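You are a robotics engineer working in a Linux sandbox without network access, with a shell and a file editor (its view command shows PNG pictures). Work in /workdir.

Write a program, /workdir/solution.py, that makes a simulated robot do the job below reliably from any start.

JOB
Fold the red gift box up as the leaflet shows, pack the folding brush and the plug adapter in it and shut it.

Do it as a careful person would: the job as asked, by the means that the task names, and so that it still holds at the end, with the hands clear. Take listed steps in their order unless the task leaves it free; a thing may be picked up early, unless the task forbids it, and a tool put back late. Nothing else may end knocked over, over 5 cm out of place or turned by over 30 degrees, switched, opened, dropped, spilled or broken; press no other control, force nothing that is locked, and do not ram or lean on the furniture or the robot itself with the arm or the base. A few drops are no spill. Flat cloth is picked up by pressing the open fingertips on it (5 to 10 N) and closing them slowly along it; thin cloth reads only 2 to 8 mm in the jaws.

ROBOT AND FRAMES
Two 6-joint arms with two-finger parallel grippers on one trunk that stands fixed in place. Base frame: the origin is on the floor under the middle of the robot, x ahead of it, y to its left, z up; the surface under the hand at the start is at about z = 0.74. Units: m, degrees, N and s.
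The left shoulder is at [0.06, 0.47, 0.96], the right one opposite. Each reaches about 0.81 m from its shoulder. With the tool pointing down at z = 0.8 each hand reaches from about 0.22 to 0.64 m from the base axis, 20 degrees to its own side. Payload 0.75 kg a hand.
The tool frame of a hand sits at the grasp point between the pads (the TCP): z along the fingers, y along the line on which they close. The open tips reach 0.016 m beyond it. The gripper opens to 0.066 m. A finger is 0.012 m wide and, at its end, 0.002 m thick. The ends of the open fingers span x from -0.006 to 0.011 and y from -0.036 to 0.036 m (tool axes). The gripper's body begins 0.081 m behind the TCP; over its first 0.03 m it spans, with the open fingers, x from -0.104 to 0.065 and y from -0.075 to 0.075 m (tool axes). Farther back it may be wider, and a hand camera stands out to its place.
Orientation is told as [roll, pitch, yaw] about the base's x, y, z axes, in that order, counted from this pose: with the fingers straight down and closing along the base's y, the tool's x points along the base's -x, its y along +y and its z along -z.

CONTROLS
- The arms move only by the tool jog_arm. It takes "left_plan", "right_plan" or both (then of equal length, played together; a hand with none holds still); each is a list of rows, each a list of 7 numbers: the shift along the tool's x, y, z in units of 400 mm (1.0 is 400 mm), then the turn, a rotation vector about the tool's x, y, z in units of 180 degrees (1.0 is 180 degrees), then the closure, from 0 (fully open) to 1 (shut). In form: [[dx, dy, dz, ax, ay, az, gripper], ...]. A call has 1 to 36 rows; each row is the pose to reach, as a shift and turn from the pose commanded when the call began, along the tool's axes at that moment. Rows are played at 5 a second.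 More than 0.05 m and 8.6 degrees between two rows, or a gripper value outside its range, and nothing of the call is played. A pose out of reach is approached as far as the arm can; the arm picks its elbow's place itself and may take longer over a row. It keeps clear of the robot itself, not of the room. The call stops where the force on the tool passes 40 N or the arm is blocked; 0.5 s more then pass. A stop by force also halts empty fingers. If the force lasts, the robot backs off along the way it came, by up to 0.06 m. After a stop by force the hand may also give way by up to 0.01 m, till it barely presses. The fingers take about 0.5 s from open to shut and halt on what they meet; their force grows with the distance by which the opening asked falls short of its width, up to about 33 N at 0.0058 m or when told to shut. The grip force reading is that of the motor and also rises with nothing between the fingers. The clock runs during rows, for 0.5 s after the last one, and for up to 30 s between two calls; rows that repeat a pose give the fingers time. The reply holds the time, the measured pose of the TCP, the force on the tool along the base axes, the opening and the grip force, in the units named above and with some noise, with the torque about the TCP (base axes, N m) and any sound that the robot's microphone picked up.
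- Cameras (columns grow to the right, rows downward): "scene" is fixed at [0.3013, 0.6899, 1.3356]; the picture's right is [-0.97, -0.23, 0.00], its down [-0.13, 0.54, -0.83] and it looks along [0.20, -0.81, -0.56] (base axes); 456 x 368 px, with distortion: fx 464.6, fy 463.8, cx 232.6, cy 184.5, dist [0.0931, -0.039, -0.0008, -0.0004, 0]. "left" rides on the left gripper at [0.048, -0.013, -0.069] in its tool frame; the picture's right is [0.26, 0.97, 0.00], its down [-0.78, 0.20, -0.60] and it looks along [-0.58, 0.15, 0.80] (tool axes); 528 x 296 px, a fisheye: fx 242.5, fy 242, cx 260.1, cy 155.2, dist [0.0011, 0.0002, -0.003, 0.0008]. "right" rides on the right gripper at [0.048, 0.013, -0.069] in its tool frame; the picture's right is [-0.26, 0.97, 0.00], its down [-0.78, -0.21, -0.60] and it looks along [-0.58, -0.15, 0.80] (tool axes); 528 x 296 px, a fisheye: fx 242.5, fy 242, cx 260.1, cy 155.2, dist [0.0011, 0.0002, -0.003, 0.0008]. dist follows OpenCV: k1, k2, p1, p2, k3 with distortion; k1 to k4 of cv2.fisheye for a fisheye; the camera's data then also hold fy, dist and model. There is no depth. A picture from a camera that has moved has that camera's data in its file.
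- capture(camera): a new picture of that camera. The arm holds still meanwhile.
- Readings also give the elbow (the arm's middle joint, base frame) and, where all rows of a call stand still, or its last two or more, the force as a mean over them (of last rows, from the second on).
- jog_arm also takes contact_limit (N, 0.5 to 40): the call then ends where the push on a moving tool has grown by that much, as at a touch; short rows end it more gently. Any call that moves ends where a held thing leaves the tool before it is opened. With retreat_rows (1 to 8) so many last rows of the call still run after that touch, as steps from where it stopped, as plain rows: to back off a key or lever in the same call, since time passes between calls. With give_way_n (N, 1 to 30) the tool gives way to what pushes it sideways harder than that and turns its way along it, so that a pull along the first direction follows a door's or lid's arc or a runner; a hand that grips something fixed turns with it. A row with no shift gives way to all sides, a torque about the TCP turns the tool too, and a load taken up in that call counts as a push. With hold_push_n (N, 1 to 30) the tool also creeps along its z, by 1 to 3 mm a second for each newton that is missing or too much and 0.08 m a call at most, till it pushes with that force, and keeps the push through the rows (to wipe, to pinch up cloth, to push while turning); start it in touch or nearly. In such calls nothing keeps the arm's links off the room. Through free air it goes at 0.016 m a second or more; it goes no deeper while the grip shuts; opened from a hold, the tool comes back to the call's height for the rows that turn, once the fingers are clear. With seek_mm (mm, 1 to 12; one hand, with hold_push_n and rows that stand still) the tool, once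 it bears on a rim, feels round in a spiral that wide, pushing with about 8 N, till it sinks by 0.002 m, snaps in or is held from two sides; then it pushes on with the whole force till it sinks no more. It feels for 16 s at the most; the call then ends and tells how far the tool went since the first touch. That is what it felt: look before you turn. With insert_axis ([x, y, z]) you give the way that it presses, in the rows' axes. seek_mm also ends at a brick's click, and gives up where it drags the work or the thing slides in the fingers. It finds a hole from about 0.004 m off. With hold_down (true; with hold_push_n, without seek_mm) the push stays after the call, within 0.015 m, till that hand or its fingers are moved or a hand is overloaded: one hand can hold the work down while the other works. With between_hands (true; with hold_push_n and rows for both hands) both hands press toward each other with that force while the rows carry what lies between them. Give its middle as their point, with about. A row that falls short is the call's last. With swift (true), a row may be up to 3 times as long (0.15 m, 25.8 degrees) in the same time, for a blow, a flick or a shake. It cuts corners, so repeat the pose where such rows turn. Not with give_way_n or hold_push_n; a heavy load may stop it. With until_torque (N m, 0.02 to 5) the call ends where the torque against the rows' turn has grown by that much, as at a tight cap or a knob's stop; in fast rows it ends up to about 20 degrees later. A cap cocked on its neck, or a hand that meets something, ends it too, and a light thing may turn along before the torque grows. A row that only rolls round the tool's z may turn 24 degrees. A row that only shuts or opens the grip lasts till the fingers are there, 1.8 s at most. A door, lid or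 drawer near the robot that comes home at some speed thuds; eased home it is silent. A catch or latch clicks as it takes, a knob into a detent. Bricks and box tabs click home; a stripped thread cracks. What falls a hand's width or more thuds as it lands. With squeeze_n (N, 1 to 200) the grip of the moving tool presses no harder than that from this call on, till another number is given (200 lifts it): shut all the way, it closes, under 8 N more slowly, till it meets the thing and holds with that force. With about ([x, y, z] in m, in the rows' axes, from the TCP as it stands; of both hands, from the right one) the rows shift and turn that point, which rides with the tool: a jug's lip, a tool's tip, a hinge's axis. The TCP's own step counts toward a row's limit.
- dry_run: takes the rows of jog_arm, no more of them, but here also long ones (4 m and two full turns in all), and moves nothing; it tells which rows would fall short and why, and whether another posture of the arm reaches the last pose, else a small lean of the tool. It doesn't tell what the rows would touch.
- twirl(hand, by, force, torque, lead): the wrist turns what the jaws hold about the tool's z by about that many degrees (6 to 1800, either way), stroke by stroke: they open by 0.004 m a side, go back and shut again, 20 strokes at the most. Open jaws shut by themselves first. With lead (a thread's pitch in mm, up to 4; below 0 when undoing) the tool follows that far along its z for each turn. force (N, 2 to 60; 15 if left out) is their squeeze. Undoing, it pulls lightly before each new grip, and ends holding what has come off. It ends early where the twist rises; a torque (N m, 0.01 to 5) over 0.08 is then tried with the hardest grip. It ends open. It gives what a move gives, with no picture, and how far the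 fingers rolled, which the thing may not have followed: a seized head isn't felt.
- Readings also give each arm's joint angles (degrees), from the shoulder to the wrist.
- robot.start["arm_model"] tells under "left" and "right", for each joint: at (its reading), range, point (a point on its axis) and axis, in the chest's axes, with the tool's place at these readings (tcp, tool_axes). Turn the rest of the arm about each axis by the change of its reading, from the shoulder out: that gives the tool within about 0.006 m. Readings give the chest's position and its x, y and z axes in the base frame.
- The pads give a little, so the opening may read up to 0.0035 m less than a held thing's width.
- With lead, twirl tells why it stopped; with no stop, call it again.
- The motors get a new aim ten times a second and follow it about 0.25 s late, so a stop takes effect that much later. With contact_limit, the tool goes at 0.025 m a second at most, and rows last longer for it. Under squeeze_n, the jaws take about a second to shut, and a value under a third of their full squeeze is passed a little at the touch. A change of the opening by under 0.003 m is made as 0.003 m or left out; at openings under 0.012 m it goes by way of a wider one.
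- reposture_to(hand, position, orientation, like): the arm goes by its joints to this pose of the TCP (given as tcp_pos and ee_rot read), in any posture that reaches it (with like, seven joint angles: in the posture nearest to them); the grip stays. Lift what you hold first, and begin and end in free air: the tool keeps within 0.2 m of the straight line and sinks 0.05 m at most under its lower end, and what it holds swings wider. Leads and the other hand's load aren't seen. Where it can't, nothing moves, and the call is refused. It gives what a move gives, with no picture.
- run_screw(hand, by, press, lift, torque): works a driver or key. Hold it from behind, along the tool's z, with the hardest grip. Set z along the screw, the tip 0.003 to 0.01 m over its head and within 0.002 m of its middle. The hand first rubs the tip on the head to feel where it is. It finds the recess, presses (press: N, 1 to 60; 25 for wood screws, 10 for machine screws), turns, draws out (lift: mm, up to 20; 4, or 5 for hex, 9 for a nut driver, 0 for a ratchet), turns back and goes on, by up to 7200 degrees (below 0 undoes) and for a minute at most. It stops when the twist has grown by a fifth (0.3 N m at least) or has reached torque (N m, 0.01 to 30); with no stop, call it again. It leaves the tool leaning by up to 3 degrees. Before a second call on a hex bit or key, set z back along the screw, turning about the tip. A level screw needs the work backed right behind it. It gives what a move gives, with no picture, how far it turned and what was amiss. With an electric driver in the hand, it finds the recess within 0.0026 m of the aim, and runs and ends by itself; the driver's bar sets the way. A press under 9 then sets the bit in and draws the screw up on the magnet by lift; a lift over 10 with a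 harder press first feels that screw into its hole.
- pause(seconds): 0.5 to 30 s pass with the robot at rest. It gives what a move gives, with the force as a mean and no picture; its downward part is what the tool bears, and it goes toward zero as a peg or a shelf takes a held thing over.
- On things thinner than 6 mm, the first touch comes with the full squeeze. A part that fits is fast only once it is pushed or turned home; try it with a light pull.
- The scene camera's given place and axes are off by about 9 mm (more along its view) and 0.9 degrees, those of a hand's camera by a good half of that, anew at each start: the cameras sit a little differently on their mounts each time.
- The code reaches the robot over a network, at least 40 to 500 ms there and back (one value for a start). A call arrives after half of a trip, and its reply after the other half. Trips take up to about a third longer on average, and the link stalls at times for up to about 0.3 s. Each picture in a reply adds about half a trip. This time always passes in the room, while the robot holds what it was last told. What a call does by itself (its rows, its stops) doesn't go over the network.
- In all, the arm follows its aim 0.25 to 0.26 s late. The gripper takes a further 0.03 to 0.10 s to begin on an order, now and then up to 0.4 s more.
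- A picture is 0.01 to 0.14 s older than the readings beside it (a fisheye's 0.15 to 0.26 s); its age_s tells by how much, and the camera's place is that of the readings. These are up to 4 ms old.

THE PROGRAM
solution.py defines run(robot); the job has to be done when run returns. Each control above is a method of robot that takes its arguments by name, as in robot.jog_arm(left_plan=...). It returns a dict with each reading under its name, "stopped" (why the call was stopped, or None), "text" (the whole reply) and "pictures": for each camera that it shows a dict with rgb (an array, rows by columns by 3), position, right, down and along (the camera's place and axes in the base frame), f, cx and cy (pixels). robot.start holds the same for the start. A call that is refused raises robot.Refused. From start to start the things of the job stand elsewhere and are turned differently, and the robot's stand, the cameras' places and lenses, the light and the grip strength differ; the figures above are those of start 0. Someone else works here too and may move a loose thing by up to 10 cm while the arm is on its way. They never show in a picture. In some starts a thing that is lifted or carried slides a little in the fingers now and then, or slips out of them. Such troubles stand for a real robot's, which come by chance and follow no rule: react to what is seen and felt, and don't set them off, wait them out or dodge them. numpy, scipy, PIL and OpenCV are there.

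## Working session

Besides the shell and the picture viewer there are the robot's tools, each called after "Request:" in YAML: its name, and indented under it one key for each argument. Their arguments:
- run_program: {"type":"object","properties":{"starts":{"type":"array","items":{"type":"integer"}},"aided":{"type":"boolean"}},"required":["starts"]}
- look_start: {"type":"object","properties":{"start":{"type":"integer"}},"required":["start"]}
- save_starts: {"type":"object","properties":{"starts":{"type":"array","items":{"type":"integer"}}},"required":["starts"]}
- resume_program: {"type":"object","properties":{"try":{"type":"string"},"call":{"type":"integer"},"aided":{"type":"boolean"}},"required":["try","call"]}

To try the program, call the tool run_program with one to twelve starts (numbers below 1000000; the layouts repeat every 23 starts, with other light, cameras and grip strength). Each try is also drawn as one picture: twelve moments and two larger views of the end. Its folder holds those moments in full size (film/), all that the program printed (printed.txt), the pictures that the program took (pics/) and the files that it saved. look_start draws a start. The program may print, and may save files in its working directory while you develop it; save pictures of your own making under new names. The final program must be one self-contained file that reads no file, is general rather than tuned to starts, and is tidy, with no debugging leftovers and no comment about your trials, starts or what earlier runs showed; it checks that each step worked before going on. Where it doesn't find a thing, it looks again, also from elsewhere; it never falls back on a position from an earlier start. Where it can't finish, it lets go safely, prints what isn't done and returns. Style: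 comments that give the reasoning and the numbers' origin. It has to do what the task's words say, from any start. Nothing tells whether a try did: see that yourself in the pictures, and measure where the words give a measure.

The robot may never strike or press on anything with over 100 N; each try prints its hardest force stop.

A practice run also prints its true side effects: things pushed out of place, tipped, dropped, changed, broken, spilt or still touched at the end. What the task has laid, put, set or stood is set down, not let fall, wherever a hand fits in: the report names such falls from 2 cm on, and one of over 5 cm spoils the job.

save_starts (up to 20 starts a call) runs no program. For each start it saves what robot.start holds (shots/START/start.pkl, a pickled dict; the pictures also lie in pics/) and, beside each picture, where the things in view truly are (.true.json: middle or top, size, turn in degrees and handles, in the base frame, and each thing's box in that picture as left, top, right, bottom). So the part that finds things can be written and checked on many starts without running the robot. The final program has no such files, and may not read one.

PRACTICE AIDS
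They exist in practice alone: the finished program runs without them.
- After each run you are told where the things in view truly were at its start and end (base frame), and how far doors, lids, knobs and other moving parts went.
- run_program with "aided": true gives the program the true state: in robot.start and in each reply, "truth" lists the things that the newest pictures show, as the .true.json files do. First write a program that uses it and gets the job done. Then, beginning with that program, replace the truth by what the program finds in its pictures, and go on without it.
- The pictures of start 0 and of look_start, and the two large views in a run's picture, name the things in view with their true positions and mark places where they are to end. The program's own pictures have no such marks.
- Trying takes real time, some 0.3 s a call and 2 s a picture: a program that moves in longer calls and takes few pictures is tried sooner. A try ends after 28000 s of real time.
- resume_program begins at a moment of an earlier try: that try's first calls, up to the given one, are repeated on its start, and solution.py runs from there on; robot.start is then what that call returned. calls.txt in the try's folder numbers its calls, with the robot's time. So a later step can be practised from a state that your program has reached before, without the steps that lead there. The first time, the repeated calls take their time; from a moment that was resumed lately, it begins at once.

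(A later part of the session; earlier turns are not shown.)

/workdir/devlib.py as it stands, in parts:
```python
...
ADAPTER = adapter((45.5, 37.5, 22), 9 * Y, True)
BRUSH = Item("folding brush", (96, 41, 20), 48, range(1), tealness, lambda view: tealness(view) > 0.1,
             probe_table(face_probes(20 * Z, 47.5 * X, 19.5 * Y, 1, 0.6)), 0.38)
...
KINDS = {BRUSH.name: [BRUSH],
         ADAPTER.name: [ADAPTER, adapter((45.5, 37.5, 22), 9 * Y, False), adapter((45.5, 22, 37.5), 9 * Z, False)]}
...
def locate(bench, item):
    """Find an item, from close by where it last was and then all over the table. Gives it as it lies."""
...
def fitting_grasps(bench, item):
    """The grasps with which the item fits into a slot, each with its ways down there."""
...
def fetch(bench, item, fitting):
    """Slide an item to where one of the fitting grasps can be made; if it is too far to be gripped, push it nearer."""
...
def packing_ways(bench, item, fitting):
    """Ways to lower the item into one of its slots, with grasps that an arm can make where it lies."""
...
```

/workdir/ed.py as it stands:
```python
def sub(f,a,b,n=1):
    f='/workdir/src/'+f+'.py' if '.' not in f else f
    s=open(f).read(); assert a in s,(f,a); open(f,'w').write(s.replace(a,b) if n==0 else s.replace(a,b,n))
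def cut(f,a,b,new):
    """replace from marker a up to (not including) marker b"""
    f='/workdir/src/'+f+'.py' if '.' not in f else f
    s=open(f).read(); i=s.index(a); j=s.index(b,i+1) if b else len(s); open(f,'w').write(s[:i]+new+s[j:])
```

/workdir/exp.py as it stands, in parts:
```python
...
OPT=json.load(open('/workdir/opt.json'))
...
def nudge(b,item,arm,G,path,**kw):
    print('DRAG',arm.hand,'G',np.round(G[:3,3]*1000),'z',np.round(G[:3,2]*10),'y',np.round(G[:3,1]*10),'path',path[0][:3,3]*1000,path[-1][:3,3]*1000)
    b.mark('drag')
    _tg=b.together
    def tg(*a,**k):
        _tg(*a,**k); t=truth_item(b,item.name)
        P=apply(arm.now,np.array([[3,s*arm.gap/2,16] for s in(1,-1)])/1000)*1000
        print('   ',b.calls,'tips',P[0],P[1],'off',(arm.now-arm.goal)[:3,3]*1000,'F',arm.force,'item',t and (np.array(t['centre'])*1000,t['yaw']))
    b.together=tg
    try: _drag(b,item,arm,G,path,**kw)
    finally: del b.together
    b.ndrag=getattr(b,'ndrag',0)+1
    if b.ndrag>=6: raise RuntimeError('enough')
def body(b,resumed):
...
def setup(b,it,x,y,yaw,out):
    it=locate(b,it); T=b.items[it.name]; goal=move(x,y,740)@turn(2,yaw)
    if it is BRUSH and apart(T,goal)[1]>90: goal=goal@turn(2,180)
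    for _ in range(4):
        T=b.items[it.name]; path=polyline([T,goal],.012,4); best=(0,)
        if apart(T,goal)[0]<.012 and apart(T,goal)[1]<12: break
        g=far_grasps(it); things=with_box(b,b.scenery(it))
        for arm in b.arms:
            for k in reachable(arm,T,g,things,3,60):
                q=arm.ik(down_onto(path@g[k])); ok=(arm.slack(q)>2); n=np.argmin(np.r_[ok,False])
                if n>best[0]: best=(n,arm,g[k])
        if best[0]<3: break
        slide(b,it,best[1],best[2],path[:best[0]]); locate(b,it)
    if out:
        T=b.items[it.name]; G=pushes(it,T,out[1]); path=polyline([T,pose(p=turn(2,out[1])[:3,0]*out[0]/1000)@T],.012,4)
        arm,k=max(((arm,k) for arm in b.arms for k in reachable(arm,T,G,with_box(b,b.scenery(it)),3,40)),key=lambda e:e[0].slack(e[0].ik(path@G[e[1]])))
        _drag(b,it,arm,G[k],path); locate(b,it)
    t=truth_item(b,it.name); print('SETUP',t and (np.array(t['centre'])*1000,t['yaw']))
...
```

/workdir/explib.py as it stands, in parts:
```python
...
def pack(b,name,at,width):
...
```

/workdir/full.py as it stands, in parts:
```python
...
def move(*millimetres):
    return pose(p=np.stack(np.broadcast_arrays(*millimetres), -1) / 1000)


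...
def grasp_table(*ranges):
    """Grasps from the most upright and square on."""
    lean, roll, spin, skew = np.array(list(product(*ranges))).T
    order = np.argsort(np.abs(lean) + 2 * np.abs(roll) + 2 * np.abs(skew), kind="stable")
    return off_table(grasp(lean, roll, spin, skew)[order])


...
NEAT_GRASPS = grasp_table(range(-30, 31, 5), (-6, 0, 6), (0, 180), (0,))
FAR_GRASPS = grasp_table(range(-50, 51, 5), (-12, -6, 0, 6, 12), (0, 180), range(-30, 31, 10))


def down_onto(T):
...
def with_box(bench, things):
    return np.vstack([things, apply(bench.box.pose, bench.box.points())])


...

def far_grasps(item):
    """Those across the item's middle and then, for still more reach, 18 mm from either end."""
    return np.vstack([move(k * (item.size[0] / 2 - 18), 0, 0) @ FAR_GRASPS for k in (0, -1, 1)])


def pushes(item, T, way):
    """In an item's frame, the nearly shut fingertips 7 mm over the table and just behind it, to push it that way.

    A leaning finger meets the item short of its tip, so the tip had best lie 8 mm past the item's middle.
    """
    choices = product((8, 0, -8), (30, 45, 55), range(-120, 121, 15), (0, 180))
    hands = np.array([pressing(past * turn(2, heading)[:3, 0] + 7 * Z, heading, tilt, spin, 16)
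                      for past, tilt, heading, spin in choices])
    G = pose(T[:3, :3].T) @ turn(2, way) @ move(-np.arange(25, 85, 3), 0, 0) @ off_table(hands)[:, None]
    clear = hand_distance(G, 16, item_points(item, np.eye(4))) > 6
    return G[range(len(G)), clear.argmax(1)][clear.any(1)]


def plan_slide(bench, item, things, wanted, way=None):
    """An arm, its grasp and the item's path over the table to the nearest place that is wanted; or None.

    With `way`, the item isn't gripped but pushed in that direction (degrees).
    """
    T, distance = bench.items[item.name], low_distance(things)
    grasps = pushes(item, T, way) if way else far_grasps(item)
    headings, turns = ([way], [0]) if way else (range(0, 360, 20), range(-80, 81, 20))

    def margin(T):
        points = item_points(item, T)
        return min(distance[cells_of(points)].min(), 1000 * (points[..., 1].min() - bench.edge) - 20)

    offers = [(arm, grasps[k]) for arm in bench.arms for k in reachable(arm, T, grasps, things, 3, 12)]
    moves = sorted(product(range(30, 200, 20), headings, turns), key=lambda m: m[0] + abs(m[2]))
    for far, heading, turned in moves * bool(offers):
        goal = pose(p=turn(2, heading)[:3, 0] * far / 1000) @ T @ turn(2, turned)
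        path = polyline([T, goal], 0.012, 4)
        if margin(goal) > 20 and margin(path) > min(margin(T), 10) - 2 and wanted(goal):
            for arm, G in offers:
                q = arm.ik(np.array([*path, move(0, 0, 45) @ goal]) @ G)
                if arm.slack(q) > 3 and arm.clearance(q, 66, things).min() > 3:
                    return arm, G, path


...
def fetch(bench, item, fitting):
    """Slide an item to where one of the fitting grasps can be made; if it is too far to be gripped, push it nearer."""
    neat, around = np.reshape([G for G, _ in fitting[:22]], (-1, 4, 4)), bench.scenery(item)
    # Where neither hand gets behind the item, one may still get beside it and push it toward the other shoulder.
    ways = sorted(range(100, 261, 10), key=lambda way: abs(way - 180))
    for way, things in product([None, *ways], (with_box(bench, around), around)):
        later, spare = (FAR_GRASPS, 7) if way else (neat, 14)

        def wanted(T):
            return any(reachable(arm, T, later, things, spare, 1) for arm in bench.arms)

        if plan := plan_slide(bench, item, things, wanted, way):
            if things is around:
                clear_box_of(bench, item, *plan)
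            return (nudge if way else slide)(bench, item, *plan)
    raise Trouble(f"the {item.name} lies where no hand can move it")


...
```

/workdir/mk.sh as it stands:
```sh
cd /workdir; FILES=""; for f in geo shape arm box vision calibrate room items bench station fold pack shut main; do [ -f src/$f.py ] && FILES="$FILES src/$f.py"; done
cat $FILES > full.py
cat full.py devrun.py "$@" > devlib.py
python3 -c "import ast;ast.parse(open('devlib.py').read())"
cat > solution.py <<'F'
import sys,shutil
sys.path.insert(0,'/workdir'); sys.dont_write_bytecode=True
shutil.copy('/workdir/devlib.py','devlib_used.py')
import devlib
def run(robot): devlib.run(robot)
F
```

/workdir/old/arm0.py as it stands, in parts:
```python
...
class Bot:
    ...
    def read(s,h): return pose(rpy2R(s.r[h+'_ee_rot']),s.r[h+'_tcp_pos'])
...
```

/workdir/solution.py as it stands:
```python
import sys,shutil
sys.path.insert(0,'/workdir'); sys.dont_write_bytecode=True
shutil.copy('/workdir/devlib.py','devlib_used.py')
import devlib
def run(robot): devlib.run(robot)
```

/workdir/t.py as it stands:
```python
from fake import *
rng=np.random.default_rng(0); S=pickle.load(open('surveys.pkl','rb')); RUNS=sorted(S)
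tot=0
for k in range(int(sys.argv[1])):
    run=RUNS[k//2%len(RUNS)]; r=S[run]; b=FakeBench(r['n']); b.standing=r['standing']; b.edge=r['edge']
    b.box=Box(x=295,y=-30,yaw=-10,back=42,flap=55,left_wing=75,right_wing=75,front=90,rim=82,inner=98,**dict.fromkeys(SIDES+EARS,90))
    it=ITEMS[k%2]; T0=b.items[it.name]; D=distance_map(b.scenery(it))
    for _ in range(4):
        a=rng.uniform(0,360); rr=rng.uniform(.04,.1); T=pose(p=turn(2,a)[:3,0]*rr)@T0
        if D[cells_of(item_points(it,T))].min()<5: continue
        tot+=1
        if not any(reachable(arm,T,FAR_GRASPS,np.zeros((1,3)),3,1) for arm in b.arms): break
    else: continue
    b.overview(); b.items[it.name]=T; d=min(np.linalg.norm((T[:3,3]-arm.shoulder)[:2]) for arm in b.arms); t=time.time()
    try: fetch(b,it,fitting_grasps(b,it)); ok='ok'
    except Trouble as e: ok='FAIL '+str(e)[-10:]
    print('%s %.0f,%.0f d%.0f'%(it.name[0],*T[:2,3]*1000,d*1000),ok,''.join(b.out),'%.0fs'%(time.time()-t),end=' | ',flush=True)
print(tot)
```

Request:
resume_program:
  try: "132_start552000"
  call: 697
  aided: true

```text
start 552000: the program ran to its end; ended at 1736 s after 143 calls; force stops 0; side effects: none; picture: runs/136_start552000/film.png
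truly, at the start (base frame, m): red gift box middle [0.3, -0.108, 0.741], turned -17.0 degrees; folding brush middle [0.602, 0.066, 0.75], turned 158.0 degrees; red gift box inside top [0.3, -0.107, 0.743], turned -17.0 degrees; plug adapter middle [0.5, -0.222, 0.751], turned -4.0 degrees; lamp lens middle [0.437, 0.635, 0.753], turned -90.0 degrees; small roller middle [0.437, 0.759, 0.771], turned -90.0 degrees; heat dial middle [0.437, 0.696, 0.748], turned -50.0 degrees; medium roller middle [0.509, 0.634, 0.771], turned -90.0 degrees; small roller middle [0.509, 0.696, 0.771], turned -90.0 degrees; medium roller middle [0.509, 0.759, 0.771], turned -90.0 degrees; air baffle middle [0.47, 0.535, 0.752], turned -90.0 degrees; large roller middle [0.581, 0.634, 0.771], turned -90.0 degrees; large roller middle [0.581, 0.696, 0.771], turned -90.0 degrees; pin tub middle [0.427, 0.842, 0.757], turned -90.0 degrees; red gift box right front ear middle [0.388, -0.231, 0.741], turned to -0.0 degrees (shut 90.0, open 0.0); small roller middle [0.581, 0.759, 0.771], turned -90.0 degrees
truly, at the end (base frame, m): red gift box middle [0.292, -0.032, 0.741], turned -11.0 degrees; folding brush middle [0.659, -0.013, 0.75], turned 146.0 degrees; red gift box inside top [0.293, -0.031, 0.743], turned -11.0 degrees; plug adapter middle [0.669, -0.131, 0.751], turned -117.0 degrees; red gift box lid flap middle [0.328, 0.159, 0.888], turned to 54.9 degrees (shut 90.0, open 0.0); red gift box left lid wing middle [0.226, 0.124, 0.839], turned to 72.4 degrees (shut 90.0, open 0.0); red gift box lid middle [0.32, 0.118, 0.822], turned to 0.4 degrees (shut 90.0, open 0.0); red gift box wall top middle [0.281, -0.095, 0.799], turned to 80.6 degrees (shut 90.0, open 0.0); red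 gift box inner wall middle [0.281, -0.091, 0.772], turned to 98.6 degrees (shut 90.0, open 0.0); red gift box front wall middle [0.28, -0.098, 0.77], turned to 89.6 degrees (shut 90.0, open 0.0); red gift box right lid wing middle [0.41, 0.09, 0.839], turned to 72.6 degrees (shut 90.0, open 0.0); red gift box left side middle [0.202, -0.016, 0.77], turned to 89.6 degrees (shut 90.0, open 0.0); red gift box left back ear middle [0.243, 0.043, 0.77], turned to 86.8 degrees (shut 90.0, open 0.0); red gift box back wall middle [0.308, 0.054, 0.761], turned to 42.8 degrees (shut 90.0, open 0.0); red gift box right side middle [0.382, -0.049, 0.77], turned to 89.7 degrees (shut 90.0, open 0.0); red gift box right back ear middle [0.365, 0.02, 0.77], turned to 87.5 degrees (shut 90.0, open 0.0)
truly, parts that move: red gift box right front ear turns from 90 (shut) to 0 (open) degrees: -0 at the start, -0 to -0 on the way, -0 at the end; red gift box lid flap turns from 90 (shut) to 0 (open) degrees: 54.9 at the start, 54.9 to 54.9 on the way, 54.9 at the end; red gift box left lid wing turns from 90 (shut) to 0 (open) degrees: 72.4 at the start, 72.4 to 72.4 on the way, 72.4 at the end; red gift box lid turns from 90 (shut) to 0 (open) degrees: 0.4 at the start, 0.4 to 0.4 on the way, 0.4 at the end; red gift box wall top turns from 90 (shut) to 0 (open) degrees: 80.6 at the start, 80.6 to 80.6 on the way, 80.6 at the end; red gift box inner wall turns from 90 (shut) to 0 (open) degrees: 98.6 at the start, 98.6 to 98.6 on the way, 98.6 at the end; red gift box front wall turns from 90 (shut) to 0 (open) degrees: 89.6 at the start, 89.6 to 89.6 on the way, 89.6 at the end; red gift box right lid wing turns from 90 (shut) to 0 (open) degrees: 72.6 at the start, 72.6 to 72.6 on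 the way, 72.6 at the end
```

```bash
cd /workdir; cat > dg.sh <<'E'
d=$(ls -dt runs/*_start* | head -1); grep -v "find\|glance\|MARK\|look\|station" $d/dev.txt | sed 's/ off .* item / /; s/array//; s/ tips .* gap/ gap/; s/back[=~].*//; s/  */ /g' | cut -c1-150 | head -${1:-50}
E
sh dg.sh
```

```text
SLIDE right G [-1. 0. 22.] [ 3. 0. -9.] [ 501.6 -227.3] [ 600.3 -141.5]
714 grip r off 1,0,-1 gap 37.9 (292 -33 -10.6) 
 -> (([ 608., -148., 751.]), -107.0)
SLIDE right G [ 0. -3. 27.] [ 3. 2. -9.] [ 599.7 -142.4] [ 616.6 -127.5]
726 grip r off 1,-1,0 gap 38.9 (292 -32 -10.6) 
 -> (([ 624., -136., 751.]), -127.0)
SLIDE right G [ 0. -3. 28.] [ 2. 3. -9.] [ 616. -128.] [ 625. -120.]
738 grip r off -1,-0,-1 gap 41.0 (292 -32 -10.6) 
 -> (([ 636., -131., 751.]), -124.0)
SLIDE right G [ 0. -3. 28.] [ 2. 3. -9.] [ 628.4 -122.4] [ 625. -120.]
750 grip r off 0,-1,-3 gap 40.1 (292 -32 -10.6) 
 -> (([ 634., -131., 751.]), -123.0)
SETUP (([ 669., -131., 751.]), -117.0)
GO
== 8 pack the brush and the adapter
SLIDE right G [32. 5. 27.] [-5. -6. -6.] [638.3 -14.9] [538.7 -98.4]
777 grip r off -1,2,0 gap 0.0 (292 -32 -10.7) 
Starting the step over: the folding brush was not gripped by its sides.
Starting the step over: the folding brush lies where no hand can move it.
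Starting the step over: the folding brush lies where no hand can move it.
Starting the step over: the folding brush lies where no hand can move it.
Starting the step over: the folding brush lies where no hand can move it.
Starting the step over: the folding brush lies where no hand can move it.
Starting the step over: the folding brush lies where no hand can move it.
Starting the step over: the folding brush lies where no hand can move it.
Starting the step over: the folding brush lies where no hand can move it.
Traceback (most recent call last):
 File "/workdir/devlib.py", line 2647, in run
 try: body(b,robot.start['time_s']>0.5)
 ~~~~^^^^^^^^^^^^^^^^^^^^^^^^^^^^^
 File "/workdir/devlib.py", line 2707, in body
 print('GO'); chain(b,True,9)
 ~~~~~^^^^^^^^^^
 File "/workdir/devlib.py", line 2642, in chain
 print('==',k,what); b.persist(step,names,done); b.stage=k+1; b.mark('s%d'%(k+1))
 ~~~~~~~~~^^^^^^^^^^^^^^^^^
 File "/workdir/devlib.py", line 1625, in persist
 raise Trouble(f"it did not work with: {', '.join(todo)}".replace("_", " "))
devlib.Trouble: it did not work with: folding brush, plug adapter
```

```bash
cd /workdir; cat > e.py <<'E'
from ed import *
s=open('src/pack.py').read()
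a=s.index('def far_grasps(item):'); b=s.index('def pushes(')
s=s[:a]+s[b:]
s=s.replace('''def plan_slide(bench, item, things, wanted, way=None):''','''def plan_slide(bench, item, things, wanted, grasps=FAR_GRASPS, way=None):''')
s=s.replace('''    grasps = pushes(item, T, way) if way else far_grasps(item)
''','')
a=s.index('    # Where neither hand gets behind'); b=s.index('        later, spare = (FAR_GRASPS')
s=s[:a]+'''    # Where neither hand gets behind the item, one may still get beside it and push it toward the other shoulder.
    ways = sorted(range(100, 261, 10), key=lambda way: abs(way - 180))
    # A grip near its end reaches farthest, but comes last: it may squeeze the item out of the fingers.
    ends = np.vstack([move(k * (item.size[0] / 2 - 20), 0, 0) @ SQUARE_GRASPS for k in (-1, 1)])
    means = [(FAR_GRASPS, None), *((pushes(item, bench.items[item.name], way), way) for way in ways), (ends, None)]
    for (grasps, way), things in product(means, (with_box(bench, around), around)):
'''+s[b:]
s=s.replace('plan_slide(bench, item, things, wanted, way):','plan_slide(bench, item, things, wanted, grasps, way):')
s=s.replace('''range(-30, 31, 10))
''','''range(-30, 31, 10))
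SQUARE_GRASPS = grasp_table(range(-55, 56, 5), (-6, 0, 6), (0, 180), (-12, 0, 12))
''')
open('src/pack.py','w').write(s)
E
python e.py; sed -i 's/g=far_grasps(it)/g=FAR_GRASPS/' exp.py; sh mk.sh exp.py; awk 'length>120' full.py; timeout 500 python t.py 140 | tr '|' '\n' | grep -v DRAG | tr '\n' '|' | sed 's/an move it//g'
```

```text
 p 748,151 d758 FAIL   1s | f 690,59 d752 FAIL   1s | f 677,-13 d768 FAIL   1s | f 730,103 d764 FAIL   1s | p 690,-82 d739 FAIL   1s | f 661,49 d734 ok ~f577,119~ 2s | p 699,-25 d779 FAIL   1s | f 636,32 d723 FAIL   1s | f 720,201 d712 FAIL   1s | f 615,53 d695 FAIL   1s | f 697,113 d730 FAIL   1s | f 716,140 d734 ok ~f612,178~ 2s | p 666,-62 d731 ok ~p601,-175~ 3s | f 663,50 d735 FAIL   1s | f 667,59 d733 ok (295,30,-0)L~f537,59~ 6s | p 731,102 d765 FAIL   1s | f 670,56 d737 FAIL   1s | f 655,-26 d742 ok ~f533,-71~ 2s | f 731,121 d756 FAIL   1s | f 681,17 d769 FAIL   1s | f 682,32 d760 FAIL   1s | p 672,-29 d755 FAIL   1s | 463|
```

```bash
cd /workdir; echo '{"setup":[[1,625,-120,-107,[50,25]]]}' > opt.json; sed -i 's/    for _ in range(4):\n        T=b.items/XX/' exp.py; python - <<'E'
s=open('/workdir/exp.py').read()
s=s.replace("    for _ in range(4):\n        T=b.items","    for _ in range(2):\n        T=b.items").replace("b.ndrag>=6","b.ndrag>=9")
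open('/workdir/exp.py','w').write(s)
E
sh mk.sh exp.py
```

```text
(no output)
```

Request:
resume_program:
  try: "132_start552000"
  call: 697
  aided: true

```text
start 552000: the program ran to its end; ended at 1801 s after 181 calls; force stops 0; side effects: none; picture: runs/137_start552000/film.png
truly, at the start (base frame, m): red gift box middle [0.3, -0.108, 0.741], turned -17.0 degrees; folding brush middle [0.602, 0.066, 0.75], turned 158.0 degrees; red gift box inside top [0.3, -0.107, 0.743], turned -17.0 degrees; plug adapter middle [0.5, -0.222, 0.751], turned -4.0 degrees; lamp lens middle [0.437, 0.635, 0.753], turned -90.0 degrees; small roller middle [0.437, 0.759, 0.771], turned -90.0 degrees; heat dial middle [0.437, 0.696, 0.748], turned -50.0 degrees; medium roller middle [0.509, 0.634, 0.771], turned -90.0 degrees; small roller middle [0.509, 0.696, 0.771], turned -90.0 degrees; medium roller middle [0.509, 0.759, 0.771], turned -90.0 degrees; air baffle middle [0.47, 0.535, 0.752], turned -90.0 degrees; large roller middle [0.581, 0.634, 0.771], turned -90.0 degrees; large roller middle [0.581, 0.696, 0.771], turned -90.0 degrees; pin tub middle [0.427, 0.842, 0.757], turned -90.0 degrees; red gift box right front ear middle [0.388, -0.231, 0.741], turned to -0.0 degrees (shut 90.0, open 0.0); small roller middle [0.581, 0.759, 0.771], turned -90.0 degrees
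truly, at the end (base frame, m): red gift box middle [0.291, 0.045, 0.741], turned -10.0 degrees; folding brush middle [0.302, 0.085, 0.753], turned 172.0 degrees; red gift box inside top [0.291, 0.047, 0.743], turned -10.0 degrees; plug adapter middle [0.266, 0.035, 0.754], turned -100.0 degrees; red gift box lid flap middle [0.327, 0.242, 0.883], turned to 54.8 degrees (shut 90.0, open 0.0); red gift box left lid wing middle [0.225, 0.205, 0.836], turned to 72.4 degrees (shut 90.0, open 0.0); red gift box wall top middle [0.279, -0.017, 0.799], turned to 81.3 degrees (shut 90.0, open 0.0); red gift box lid middle [0.319, 0.199, 0.819], turned to 0.1 degrees (shut 90.0, open 0.0); red gift box inner wall middle [0.28, -0.014, 0.771], turned to 97.9 degrees (shut 90.0, open 0.0); red gift box front wall middle [0.279, -0.021, 0.77], turned to 89.6 degrees (shut 90.0, open 0.0); red gift box left side middle [0.201, 0.062, 0.77], turned to 89.6 degrees (shut 90.0, open 0.0); red gift box right lid wing middle [0.409, 0.172, 0.836], turned to 72.6 degrees (shut 90.0, open 0.0); red gift box left back ear middle [0.241, 0.12, 0.77], turned to 86.5 degrees (shut 90.0, open 0.0); red gift box right side middle [0.381, 0.029, 0.77], turned to 89.7 degrees (shut 90.0, open 0.0); red gift box back wall middle [0.307, 0.132, 0.76], turned to 40.8 degrees (shut 90.0, open 0.0); red gift box right back ear middle [0.364, 0.098, 0.77], turned to 87.2 degrees (shut 90.0, open 0.0)
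truly, parts that move: red gift box right front ear turns from 90 (shut) to 0 (open) degrees: -0 at the start, -0 to 89.6 on the way, 89.6 at the end; red gift box lid flap turns from 90 (shut) to 0 (open) degrees: 54.9 at the start, 54.8 to 54.9 on the way, 54.8 at the end; red gift box left lid wing turns from 90 (shut) to 0 (open) degrees: 72.4 at the start, 72.4 to 72.4 on the way, 72.4 at the end; red gift box lid turns from 90 (shut) to 0 (open) degrees: 0.4 at the start, 0.1 to 0.4 on the way, 0.1 at the end; red gift box wall top turns from 90 (shut) to 0 (open) degrees: 80.6 at the start, 80.6 to 81.3 on the way, 81.3 at the end; red gift box inner wall turns from 90 (shut) to 0 (open) degrees: 98.6 at the start, 97.9 to 99.1 on the way, 97.9 at the end; red gift box front wall turns from 90 (shut) to 0 (open) degrees: 89.6 at the start, 89.6 to 89.7 on the way, 89.6 at the end; red gift box right lid wing turns from 90 (shut) to 0 (open) degrees: 72.6 at the start, 72.6 to 72.6 on the way, 72.6 at the end
```

```bash
cd /workdir; sh dg.sh 80 | grep -v " tips " | cut -c1-110
```

```text
SLIDE right G [ 2. 0. 22.] [-4. 0. -9.] [ 501.6 -227.4] [ 619.1 -125.1]
714 grip r off 0,-0,-1 gap 37.0 (292 -33 -10.6) 
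 -> (([ 616., -138., 751.]), 154.0)
SETUP (([ 642., -119., 751.]), 162.0)
GO
== 8 pack the brush and the adapter
742 grip r off 2,1,-0 gap 8.4 (293 -28 -10.5) 
751 shifted (292 51 -9.8) 
SLIDE left G [32. -2. 23.] [-8. 1. -6.] [637.8 -14.5] [515.6 -58.9]
757 grip l off -1,-2,-0 gap 39.8 (291 48 -9.9) 
 -> (([521., -63., 750.]), 176.0)
773 grip r off 0,-1,-2 gap 39.1 (291 48 -10.0) 
SLIDE right G [ 8. -2. 21.] [-6. 1. -8.] [ 643.8 -105.6] [ 578. -129.6]
795 grip r off 3,-0,1 gap 37.9 (291 48 -10.1) 
 -> (([ 579., -141., 751.]), 162.0)
807 grip r off -1,-1,-3 gap 37.9 (291 48 -10.1) 
```

```bash
cd /workdir; echo '{"setup":[[1,625,-120,-50,[45,20]]]}' > opt.json
```

```text
(no output)
```

Request:
resume_program:
  try: "132_start552000"
  call: 697
  aided: true

```text
start 552000: the program ran to its end; ended at 1669 s after 109 calls; force stops 0; side effects: none; picture: runs/138_start552000/film.png
truly, at the start (base frame, m): red gift box middle [0.3, -0.108, 0.741], turned -17.0 degrees; folding brush middle [0.602, 0.066, 0.75], turned 158.0 degrees; red gift box inside top [0.3, -0.107, 0.743], turned -17.0 degrees; plug adapter middle [0.5, -0.222, 0.751], turned -4.0 degrees; lamp lens middle [0.437, 0.635, 0.753], turned -90.0 degrees; small roller middle [0.437, 0.759, 0.771], turned -90.0 degrees; heat dial middle [0.437, 0.696, 0.748], turned -50.0 degrees; medium roller middle [0.509, 0.634, 0.771], turned -90.0 degrees; small roller middle [0.509, 0.696, 0.771], turned -90.0 degrees; medium roller middle [0.509, 0.759, 0.771], turned -90.0 degrees; air baffle middle [0.47, 0.535, 0.752], turned -90.0 degrees; large roller middle [0.581, 0.634, 0.771], turned -90.0 degrees; large roller middle [0.581, 0.696, 0.771], turned -90.0 degrees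; pin tub middle [0.427, 0.842, 0.757], turned -90.0 degrees; red gift box right front ear middle [0.388, -0.231, 0.741], turned to -0.0 degrees (shut 90.0, open 0.0); small roller middle [0.581, 0.759, 0.771], turned -90.0 degrees
truly, at the end (base frame, m): red gift box middle [0.292, -0.032, 0.741], turned -11.0 degrees; folding brush middle [0.641, -0.02, 0.75], turned 157.0 degrees; red gift box inside top [0.293, -0.031, 0.743], turned -11.0 degrees; plug adapter middle [0.646, -0.113, 0.751], turned -123.0 degrees; red gift box lid flap middle [0.328, 0.159, 0.888], turned to 54.9 degrees (shut 90.0, open 0.0); red gift box left lid wing middle [0.226, 0.124, 0.839], turned to 72.4 degrees (shut 90.0, open 0.0); red gift box lid middle [0.32, 0.118, 0.822], turned to 0.4 degrees (shut 90.0, open 0.0); red gift box wall top middle [0.281, -0.095, 0.799], turned to 80.6 degrees (shut 90.0, open 0.0); red gift box inner wall middle [0.281, -0.091, 0.772], turned to 98.6 degrees (shut 90.0, open 0.0); red gift box front wall middle [0.28, -0.098, 0.77], turned to 89.6 degrees (shut 90.0, open 0.0); red gift box right lid wing middle [0.41, 0.09, 0.839], turned to 72.6 degrees (shut 90.0, open 0.0); red gift box left side middle [0.202, -0.016, 0.77], turned to 89.6 degrees (shut 90.0, open 0.0); red gift box left back ear middle [0.243, 0.043, 0.77], turned to 86.8 degrees (shut 90.0, open 0.0); red gift box right side middle [0.382, -0.049, 0.77], turned to 89.7 degrees (shut 90.0, open 0.0); red gift box back wall middle [0.308, 0.054, 0.761], turned to 42.8 degrees (shut 90.0, open 0.0); red gift box right back ear middle [0.365, 0.02, 0.77], turned to 87.5 degrees (shut 90.0, open 0.0)
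truly, parts that move: red gift box right front ear turns from 90 (shut) to 0 (open) degrees: -0 at the start, -0 to -0 on the way, -0 at the end; red gift box lid flap turns from 90 (shut) to 0 (open) degrees: 54.9 at the start, 54.9 to 54.9 on the way, 54.9 at the end; red gift box left lid wing turns from 90 (shut) to 0 (open) degrees: 72.4 at the start, 72.4 to 72.4 on the way, 72.4 at the end; red gift box lid turns from 90 (shut) to 0 (open) degrees: 0.4 at the start, 0.4 to 0.4 on the way, 0.4 at the end; red gift box wall top turns from 90 (shut) to 0 (open) degrees: 80.6 at the start, 80.6 to 80.6 on the way, 80.6 at the end; red gift box inner wall turns from 90 (shut) to 0 (open) degrees: 98.6 at the start, 98.6 to 98.6 on the way, 98.6 at the end; red gift box front wall turns from 90 (shut) to 0 (open) degrees: 89.6 at the start, 89.6 to 89.6 on the way, 89.6 at the end; red gift box right lid wing turns from 90 (shut) to 0 (open) degrees: 72.6 at the start, 72.6 to 72.6 on the way, 72.6 at the end
```

```bash
cd /workdir; sh dg.sh 80 | awk '/ tips /{l=$0;next} {if(l)print l; l=""; print}' | cut -c1-130; cat >> exp.py <<'E'
_setup=setup
def setup(b,it,*a):
    if it is BRUSH: it=locate(b,it); fetch(b,it,fitting_grasps(b,it)); locate(b,it); fetch(b,it,fitting_grasps(b,it)) if not packing_ways(b,it,fitting_grasps(b,it)) else 0
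    _setup(b,it,*a)
E
echo '{"setup":[[0,590,-20,100,[30,0]]]}' > opt.json; sh mk.sh exp.py
```

```text
SLIDE right G [-1. 0. 22.] [ 3. 0. -9.] [ 501.6 -227.3] [ 600.3 -141.5]
714 grip r off 0,-0,-0 gap 37.2 (292 -33 -10.6) 
 -> (([ 610., -149., 751.]), -111.0)
SLIDE right G [-7. -3. 25.] [ 4. 2. -9.] [ 602.3 -142.9] [ 619.3 -125.7]
726 grip r off -0,-0,-2 gap 38.9 (292 -32 -10.6) 
 -> (([ 626., -136., 751.]), -127.0)
SETUP (([ 646., -113., 751.]), -123.0)
GO
== 8 pack the brush and the adapter
Starting the step over: the folding brush lies where no hand can move it.
Starting the step over: the folding brush lies where no hand can move it.
Starting the step over: the folding brush lies where no hand can move it.
Starting the step over: the folding brush lies where no hand can move it.
Starting the step over: the folding brush lies where no hand can move it.
Starting the step over: the folding brush lies where no hand can move it.
Starting the step over: the folding brush lies where no hand can move it.
Starting the step over: the folding brush lies where no hand can move it.
Starting the step over: the folding brush lies where no hand can move it.
Traceback (most recent call last):
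 File "/workdir/devlib.py", line 2645, in run
 try: body(b,robot.start['time_s']>0.5)
 ~~~~^^^^^^^^^^^^^^^^^^^^^^^^^^^^^
 File "/workdir/devlib.py", line 2705, in body
 print('GO'); chain(b,True,9)
 ~~~~~^^^^^^^^^^
 File "/workdir/devlib.py", line 2640, in chain
 print('==',k,what); b.persist(step,names,done); b.stage=k+1; b.mark('s%d'%(k+1))
 ~~~~~~~~~^^^^^^^^^^^^^^^^^
 File "/workdir/devlib.py", line 1625, in persist
 raise Trouble(f"it did not work with: {', '.join(todo)}".replace("_", " "))
devlib.Trouble: it did not work with: folding brush, plug adapter
```

Request:
resume_program:
  try: "132_start552000"
  call: 697
  aided: true

```text
start 552000: the program ran to its end; ended at 1743 s after 149 calls; force stops 0; side effects: none; picture: runs/139_start552000/film.png
truly, at the start (base frame, m): red gift box middle [0.3, -0.108, 0.741], turned -17.0 degrees; folding brush middle [0.602, 0.066, 0.75], turned 158.0 degrees; red gift box inside top [0.3, -0.107, 0.743], turned -17.0 degrees; plug adapter middle [0.5, -0.222, 0.751], turned -4.0 degrees; lamp lens middle [0.437, 0.635, 0.753], turned -90.0 degrees; small roller middle [0.437, 0.759, 0.771], turned -90.0 degrees; heat dial middle [0.437, 0.696, 0.748], turned -50.0 degrees; medium roller middle [0.509, 0.634, 0.771], turned -90.0 degrees; small roller middle [0.509, 0.696, 0.771], turned -90.0 degrees; medium roller middle [0.509, 0.759, 0.771], turned -90.0 degrees; air baffle middle [0.47, 0.535, 0.752], turned -90.0 degrees; large roller middle [0.581, 0.634, 0.771], turned -90.0 degrees; large roller middle [0.581, 0.696, 0.771], turned -90.0 degrees; pin tub middle [0.427, 0.842, 0.757], turned -90.0 degrees; red gift box right front ear middle [0.388, -0.231, 0.741], turned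 to -0.0 degrees (shut 90.0, open 0.0); small roller middle [0.581, 0.759, 0.771], turned -90.0 degrees
truly, at the end (base frame, m): red gift box middle [0.294, -0.052, 0.741], turned -1.0 degrees; folding brush middle [0.289, -0.009, 0.753], turned -2.0 degrees; red gift box inside top [0.294, -0.05, 0.743], turned -1.0 degrees; plug adapter middle [0.273, -0.067, 0.754], turned -91.0 degrees; red gift box lid flap middle [0.296, 0.147, 0.885], turned to 54.8 degrees (shut 90.0, open 0.0); red gift box left lid wing middle [0.202, 0.094, 0.837], turned to 72.4 degrees (shut 90.0, open 0.0); red gift box lid middle [0.295, 0.104, 0.82], turned to 0.2 degrees (shut 90.0, open 0.0); red gift box wall top middle [0.293, -0.115, 0.799], turned to 81.2 degrees (shut 90.0, open 0.0); red gift box right lid wing middle [0.389, 0.092, 0.837], turned to 72.6 degrees (shut 90.0, open 0.0); red gift box inner wall middle [0.293, -0.111, 0.771], turned to 98.0 degrees (shut 90.0, open 0.0); red gift box front wall middle [0.293, -0.119, 0.77], turned to 89.6 degrees (shut 90.0, open 0.0); red gift box left side middle [0.202, -0.051, 0.77], turned to 89.6 degrees (shut 90.0, open 0.0); red gift box left back ear middle [0.232, 0.014, 0.77], turned to 86.5 degrees (shut 90.0, open 0.0); red gift box back wall middle [0.295, 0.036, 0.76], turned to 41.3 degrees (shut 90.0, open 0.0); red gift box right side middle [0.385, -0.053, 0.77], turned to 89.7 degrees (shut 90.0, open 0.0); red gift box right back ear middle [0.357, 0.012, 0.77], turned to 87.2 degrees (shut 90.0, open 0.0)
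truly, parts that move: red gift box right front ear turns from 90 (shut) to 0 (open) degrees: -0 at the start, -0 to -0 on the way, -0 at the end; red gift box lid flap turns from 90 (shut) to 0 (open) degrees: 54.9 at the start, 54.8 to 54.9 on the way, 54.8 at the end; red gift box left lid wing turns from 90 (shut) to 0 (open) degrees: 72.4 at the start, 72.4 to 72.4 on the way, 72.4 at the end; red gift box lid turns from 90 (shut) to 0 (open) degrees: 0.4 at the start, 0.2 to 0.4 on the way, 0.2 at the end; red gift box wall top turns from 90 (shut) to 0 (open) degrees: 80.6 at the start, 80.6 to 81.3 on the way, 81.2 at the end; red gift box inner wall turns from 90 (shut) to 0 (open) degrees: 98.6 at the start, 98 to 99.1 on the way, 98 at the end; red gift box front wall turns from 90 (shut) to 0 (open) degrees: 89.6 at the start, 89.6 to 89.7 on the way, 89.6 at the end; red gift box right lid wing turns from 90 (shut) to 0 (open) degrees: 72.6 at the start, 72.6 to 72.6 on the way, 72.6 at the end
```

```bash
cd /workdir; sh dg.sh 120 | awk '/ tips /{l=$0;next} {if(l)print l; l=""; print}' | cut -c1-130
```

```text
DRAG right G [-47. 44. 24.] z [-5. -6. -6.] y [ 7. -7. 0.] path [637.2 -13.8 740. ] [618. 9.1 740. ]
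 716 tips [648.2 -33.9 797.9] [654.9 -48. 797.9] (([632., 2., 750.]), 159.0)
727 grip r off 0,2,-0 gap 8.6 (293 -27 -10.7) 
736 shifted (294 -48 -0.5) 
DRAG left G [ 2. -51. 24.] z [-8. 1. -6.] y [ -1. -10. 0.] path [629.2 7. 740. ] [609.9 -16. 740. ]
 744 tips [635.6 29.8 796.8] [628.7 15.3 796.8] (([621., -23., 750.]), -178.0)
SLIDE right G [-2. -5. 27.] [ 5. 5. -7.] [617.8 -20.7] [604.6 -20.4]
755 grip r off 2,-1,1 gap 39.6 (294 -52 -0.7) 
 -> (([622., -26., 750.]), 179.0)
SLIDE right G [-2. -5. 27.] [ 5. 5. -7.] [619.2 -23.3] [606.1 -21.8]
767 grip r off 2,1,1 gap 40.8 (294 -52 -0.7) 
 -> (([611., -27., 750.]), 172.0)
SETUP (([626., -20., 750.]), 164.0)
GO
== 8 pack the brush and the adapter
SLIDE right G [ 2. 5. 27.] [-5. -5. -7.] [623.7 -18.4] [524.1 65.2]
791 grip r off 0,2,1 gap 41.0 (294 -52 -0.7) 
 -> (([547., 69., 750.]), -165.0)
806 grip l off -2,-0,-4 gap 38.6 (294 -52 -0.7) 
831 grip r off -2,0,-3 gap 37.0 (294 -52 -0.6) 
```

```bash
cd /workdir; cat > e.py <<'E'
from ed import *
sub('pack','''    for _ in range(4):
        item = locate(bench, KINDS[names[0]][0])''','''    name = names[bench.failures // 3 % len(names)]      # one that can't be got at may have the other in its way
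    for _ in range(4):
        item = locate(bench, KINDS[name][0])''')
E
python e.py; echo '{"setup":[[1,625,-120,-50,[45,20]]]}' > opt.json; sh mk.sh exp.py
```

```text
(no output)
```

Request:
resume_program:
  try: "132_start552000"
  call: 697
  aided: true

```text
start 552000: the program ran to its end; ended at 1764 s after 158 calls; force stops 0; side effects: none; picture: runs/140_start552000/film.png
truly, at the start (base frame, m): red gift box middle [0.3, -0.108, 0.741], turned -17.0 degrees; folding brush middle [0.602, 0.066, 0.75], turned 158.0 degrees; red gift box inside top [0.3, -0.107, 0.743], turned -17.0 degrees; plug adapter middle [0.5, -0.222, 0.751], turned -4.0 degrees; lamp lens middle [0.437, 0.635, 0.753], turned -90.0 degrees; small roller middle [0.437, 0.759, 0.771], turned -90.0 degrees; heat dial middle [0.437, 0.696, 0.748], turned -50.0 degrees; medium roller middle [0.509, 0.634, 0.771], turned -90.0 degrees; small roller middle [0.509, 0.696, 0.771], turned -90.0 degrees; medium roller middle [0.509, 0.759, 0.771], turned -90.0 degrees; air baffle middle [0.47, 0.535, 0.752], turned -90.0 degrees; large roller middle [0.581, 0.634, 0.771], turned -90.0 degrees; large roller middle [0.581, 0.696, 0.771], turned -90.0 degrees; pin tub middle [0.427, 0.842, 0.757], turned -90.0 degrees; red gift box right front ear middle [0.388, -0.231, 0.741], turned to -0.0 degrees (shut 90.0, open 0.0); small roller middle [0.581, 0.759, 0.771], turned -90.0 degrees
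truly, at the end (base frame, m): red gift box middle [0.311, 0.027, 0.741], turned -10.0 degrees; folding brush middle [0.323, 0.064, 0.753], turned 172.0 degrees; red gift box inside top [0.311, 0.028, 0.743], turned -10.0 degrees; plug adapter middle [0.346, 0.006, 0.754], turned -98.0 degrees; red gift box lid flap middle [0.346, 0.224, 0.883], turned to 54.7 degrees (shut 90.0, open 0.0); red gift box left lid wing middle [0.245, 0.186, 0.836], turned to 72.4 degrees (shut 90.0, open 0.0); red gift box wall top middle [0.299, -0.036, 0.799], turned to 81.6 degrees (shut 90.0, open 0.0); red gift box lid middle [0.338, 0.18, 0.819], turned to 0.1 degrees (shut 90.0, open 0.0); red gift box front wall middle [0.299, -0.039, 0.77], turned to 89.6 degrees (shut 90.0, open 0.0); red gift box inner wall middle [0.3, -0.032, 0.771], turned to 97.6 degrees (shut 90.0, open 0.0); red gift box left side middle [0.22, 0.043, 0.77], turned to 89.6 degrees (shut 90.0, open 0.0); red gift box right lid wing middle [0.428, 0.153, 0.836], turned to 72.6 degrees (shut 90.0, open 0.0); red gift box left back ear middle [0.261, 0.102, 0.77], turned to 86.5 degrees (shut 90.0, open 0.0); red gift box right side middle [0.401, 0.01, 0.77], turned to 89.7 degrees (shut 90.0, open 0.0); red gift box back wall middle [0.326, 0.113, 0.76], turned to 40.8 degrees (shut 90.0, open 0.0); red gift box right back ear middle [0.383, 0.079, 0.77], turned to 87.1 degrees (shut 90.0, open 0.0)
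truly, parts that move: red gift box right front ear turns from 90 (shut) to 0 (open) degrees: -0 at the start, -0 to 89.6 on the way, 89.6 at the end; red gift box lid flap turns from 90 (shut) to 0 (open) degrees: 54.9 at the start, 54.7 to 54.9 on the way, 54.7 at the end; red gift box left lid wing turns from 90 (shut) to 0 (open) degrees: 72.4 at the start, 72.4 to 72.4 on the way, 72.4 at the end; red gift box lid turns from 90 (shut) to 0 (open) degrees: 0.4 at the start, 0.1 to 0.4 on the way, 0.1 at the end; red gift box wall top turns from 90 (shut) to 0 (open) degrees: 80.6 at the start, 80.6 to 81.7 on the way, 81.6 at the end; red gift box inner wall turns from 90 (shut) to 0 (open) degrees: 98.6 at the start, 97.6 to 99.2 on the way, 97.6 at the end; red gift box front wall turns from 90 (shut) to 0 (open) degrees: 89.6 at the start, 89.6 to 89.7 on the way, 89.6 at the end; red gift box right lid wing turns from 90 (shut) to 0 (open) degrees: 72.6 at the start, 72.6 to 72.6 on the way, 72.6 at the end
```

```bash
cd /workdir; sh dg.sh 120 | awk '/ tips /{l=$0;next} {if(l)print l; l=""; print}' | cut -c1-130 | tail -n +7
```

```text
SETUP (([ 645., -115., 751.]), -122.0)
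GO
== 8 pack the brush and the adapter
753 grip r off 1,-1,0 gap 8.4 (293 -30 -10.7) 
762 shifted (294 71 -9.8) 
SLIDE left G [32. -3. 24.] [-7. 3. -6.] [637.5 -15.1] [515.3 -59.6]
768 grip l off 3,1,1 gap 41.3 (293 68 -10.0) 
 -> (([518., -65., 750.]), 177.0)
784 grip r off -1,1,-1 gap 8.6 (293 72 -10.2) 
793 shifted (312 30 -10.0) 
799 grip r off -2,-2,-4 gap 39.4 (311 27 -10.2) 
SLIDE right G [-2. -4. 28.] [ 5. 3. -8.] [ 637.2 -106.4] [ 583.6 -151.4]
823 grip r off 0,-0,-1 gap 40.3 (311 27 -10.3) 
 -> (([ 594., -158., 751.]), -113.0)
835 grip r off 0,-0,-0 gap 37.2 (311 27 -10.2) 
```

```bash
cd /workdir; cat >> exp.py <<'E'
_ps=plan_slide; NP=[0]
def plan_slide(b,it,things,wanted,grasps=FAR_GRASPS,way=None):
    if OPT.get('push') and it.name==ADAPTER.name and not way and NP[0]<OPT['push']: return None
    r=_ps(b,it,things,wanted,grasps,way); NP[0]+=bool(r and way and it.name==ADAPTER.name); return r
_pi=pack_item
def pack_item(b,names): _pi(b,names[::-1] if OPT.get('rev') else names)
E
echo '{"setup":[[1,625,-120,-50,[45,20]]],"push":2,"rev":1}' > opt.json; sh mk.sh exp.py
```

```text
(no output)
```

Request:
resume_program:
  try: "132_start552000"
  call: 697
  aided: true

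```text
start 552000: the program ran to its end; ended at 1779 s after 157 calls; force stops 0; side effects: none; picture: runs/141_start552000/film.png
truly, at the start (base frame, m): red gift box middle [0.3, -0.108, 0.741], turned -17.0 degrees; folding brush middle [0.602, 0.066, 0.75], turned 158.0 degrees; red gift box inside top [0.3, -0.107, 0.743], turned -17.0 degrees; plug adapter middle [0.5, -0.222, 0.751], turned -4.0 degrees; lamp lens middle [0.437, 0.635, 0.753], turned -90.0 degrees; small roller middle [0.437, 0.759, 0.771], turned -90.0 degrees; heat dial middle [0.437, 0.696, 0.748], turned -50.0 degrees; medium roller middle [0.509, 0.634, 0.771], turned -90.0 degrees; small roller middle [0.509, 0.696, 0.771], turned -90.0 degrees; medium roller middle [0.509, 0.759, 0.771], turned -90.0 degrees; air baffle middle [0.47, 0.535, 0.752], turned -90.0 degrees; large roller middle [0.581, 0.634, 0.771], turned -90.0 degrees; large roller middle [0.581, 0.696, 0.771], turned -90.0 degrees; pin tub middle [0.427, 0.842, 0.757], turned -90.0 degrees; red gift box right front ear middle [0.388, -0.231, 0.741], turned to -0.0 degrees (shut 90.0, open 0.0); small roller middle [0.581, 0.759, 0.771], turned -90.0 degrees
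truly, at the end (base frame, m): red gift box middle [0.292, -0.032, 0.741], turned -11.0 degrees; folding brush middle [0.292, 0.012, 0.753], turned -10.0 degrees; red gift box inside top [0.293, -0.03, 0.743], turned -11.0 degrees; plug adapter middle [0.253, -0.038, 0.754], turned 79.0 degrees; red gift box lid flap middle [0.329, 0.163, 0.885], turned to 54.8 degrees (shut 90.0, open 0.0); red gift box left lid wing middle [0.227, 0.127, 0.837], turned to 72.4 degrees (shut 90.0, open 0.0); red gift box lid middle [0.321, 0.121, 0.82], turned to 0.4 degrees (shut 90.0, open 0.0); red gift box wall top middle [0.28, -0.094, 0.799], turned to 80.6 degrees (shut 90.0, open 0.0); red gift box inner wall middle [0.281, -0.09, 0.772], turned to 98.6 degrees (shut 90.0, open 0.0); red gift box front wall middle [0.28, -0.097, 0.77], turned to 89.6 degrees (shut 90.0, open 0.0); red gift box right lid wing middle [0.411, 0.093, 0.837], turned to 72.6 degrees (shut 90.0, open 0.0); red gift box left side middle [0.202, -0.015, 0.77], turned to 89.6 degrees (shut 90.0, open 0.0); red gift box left back ear middle [0.243, 0.044, 0.77], turned to 86.7 degrees (shut 90.0, open 0.0); red gift box back wall middle [0.309, 0.055, 0.76], turned to 41.4 degrees (shut 90.0, open 0.0); red gift box right side middle [0.382, -0.049, 0.77], turned to 89.7 degrees (shut 90.0, open 0.0); red gift box right back ear middle [0.365, 0.02, 0.77], turned to 87.4 degrees (shut 90.0, open 0.0)
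truly, parts that move: red gift box right front ear turns from 90 (shut) to 0 (open) degrees: -0 at the start, -0 to 89.6 on the way, 89.6 at the end; red gift box lid flap turns from 90 (shut) to 0 (open) degrees: 54.9 at the start, 54.8 to 54.9 on the way, 54.8 at the end; red gift box left lid wing turns from 90 (shut) to 0 (open) degrees: 72.4 at the start, 72.4 to 72.4 on the way, 72.4 at the end; red gift box lid turns from 90 (shut) to 0 (open) degrees: 0.4 at the start, 0.4 to 0.4 on the way, 0.4 at the end; red gift box wall top turns from 90 (shut) to 0 (open) degrees: 80.6 at the start, 80.6 to 80.6 on the way, 80.6 at the end; red gift box inner wall turns from 90 (shut) to 0 (open) degrees: 98.6 at the start, 98.6 to 98.6 on the way, 98.6 at the end; red gift box front wall turns from 90 (shut) to 0 (open) degrees: 89.6 at the start, 89.6 to 89.6 on the way, 89.6 at the end; red gift box right lid wing turns from 90 (shut) to 0 (open) degrees: 72.6 at the start, 72.6 to 72.6 on the way, 72.6 at the end
```

```bash
cd /workdir; sh dg.sh 120 | awk '/ tips /{l=$0;next} {if(l)print l; l=""; print}' | cut -c1-130 | tail -n +7
```

```text
SETUP (([ 657., -133., 751.]), -139.0)
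GO
== 8 pack the brush and the adapter
DRAG right G [74. 9. 25.] z [ 1. 7. -7.] y [-10. 2. 0.] path [ 651. -122.4 740. ] [ 625. -107.4 740. ]
 752 tips [ 683.4 -142.2 796.3] [ 691.5 -156. 796.4] (([ 645., -121., 751.]), -133.0)
DRAG right G [77. 12. 24.] z [ 1. 8. -6.] y [-10. 1. 0.] path [ 637.1 -112.1 740. ] [611.1 -97.1 740. ]
 759 tips [ 709.4 -133.1 796.1] [ 722.2 -142.4 796. ] (([ 645., -121., 751.]), -133.0)
Starting the step over: the right arm cannot follow its path.
SLIDE right G [-6. -6. 25.] [ 4. 4. -8.] [ 637.4 -111.6] [ 583.8 -156.6]
775 grip r off -0,2,0 gap 39.6 (292 -32 -10.6) 
 -> (([ 598., -166., 751.]), -114.0)
787 grip r off -0,1,-5 gap 37.0 (292 -32 -10.6) 
DRAG right G [-48. 44. 24.] z [-5. -6. -6.] y [ 8. -7. 0.] path [638.4 -14.7 740. ] [606.3 23.6 740. ]
 811 tips [636.7 -20.7 797.5] [643.6 -35.2 797.6] (([629., 14., 750.]), 156.0)
SLIDE left G [ 4. -3. 27.] [-7. 2. -7.] [625.5 18.1] [522.2 55.7]
822 grip l off 0,-2,2 gap 39.8 (292 -32 -10.6) 
 -> (([528., 51., 750.]), 115.0)
836 grip l off -3,2,-3 gap 38.9 (292 -32 -10.6) 
```

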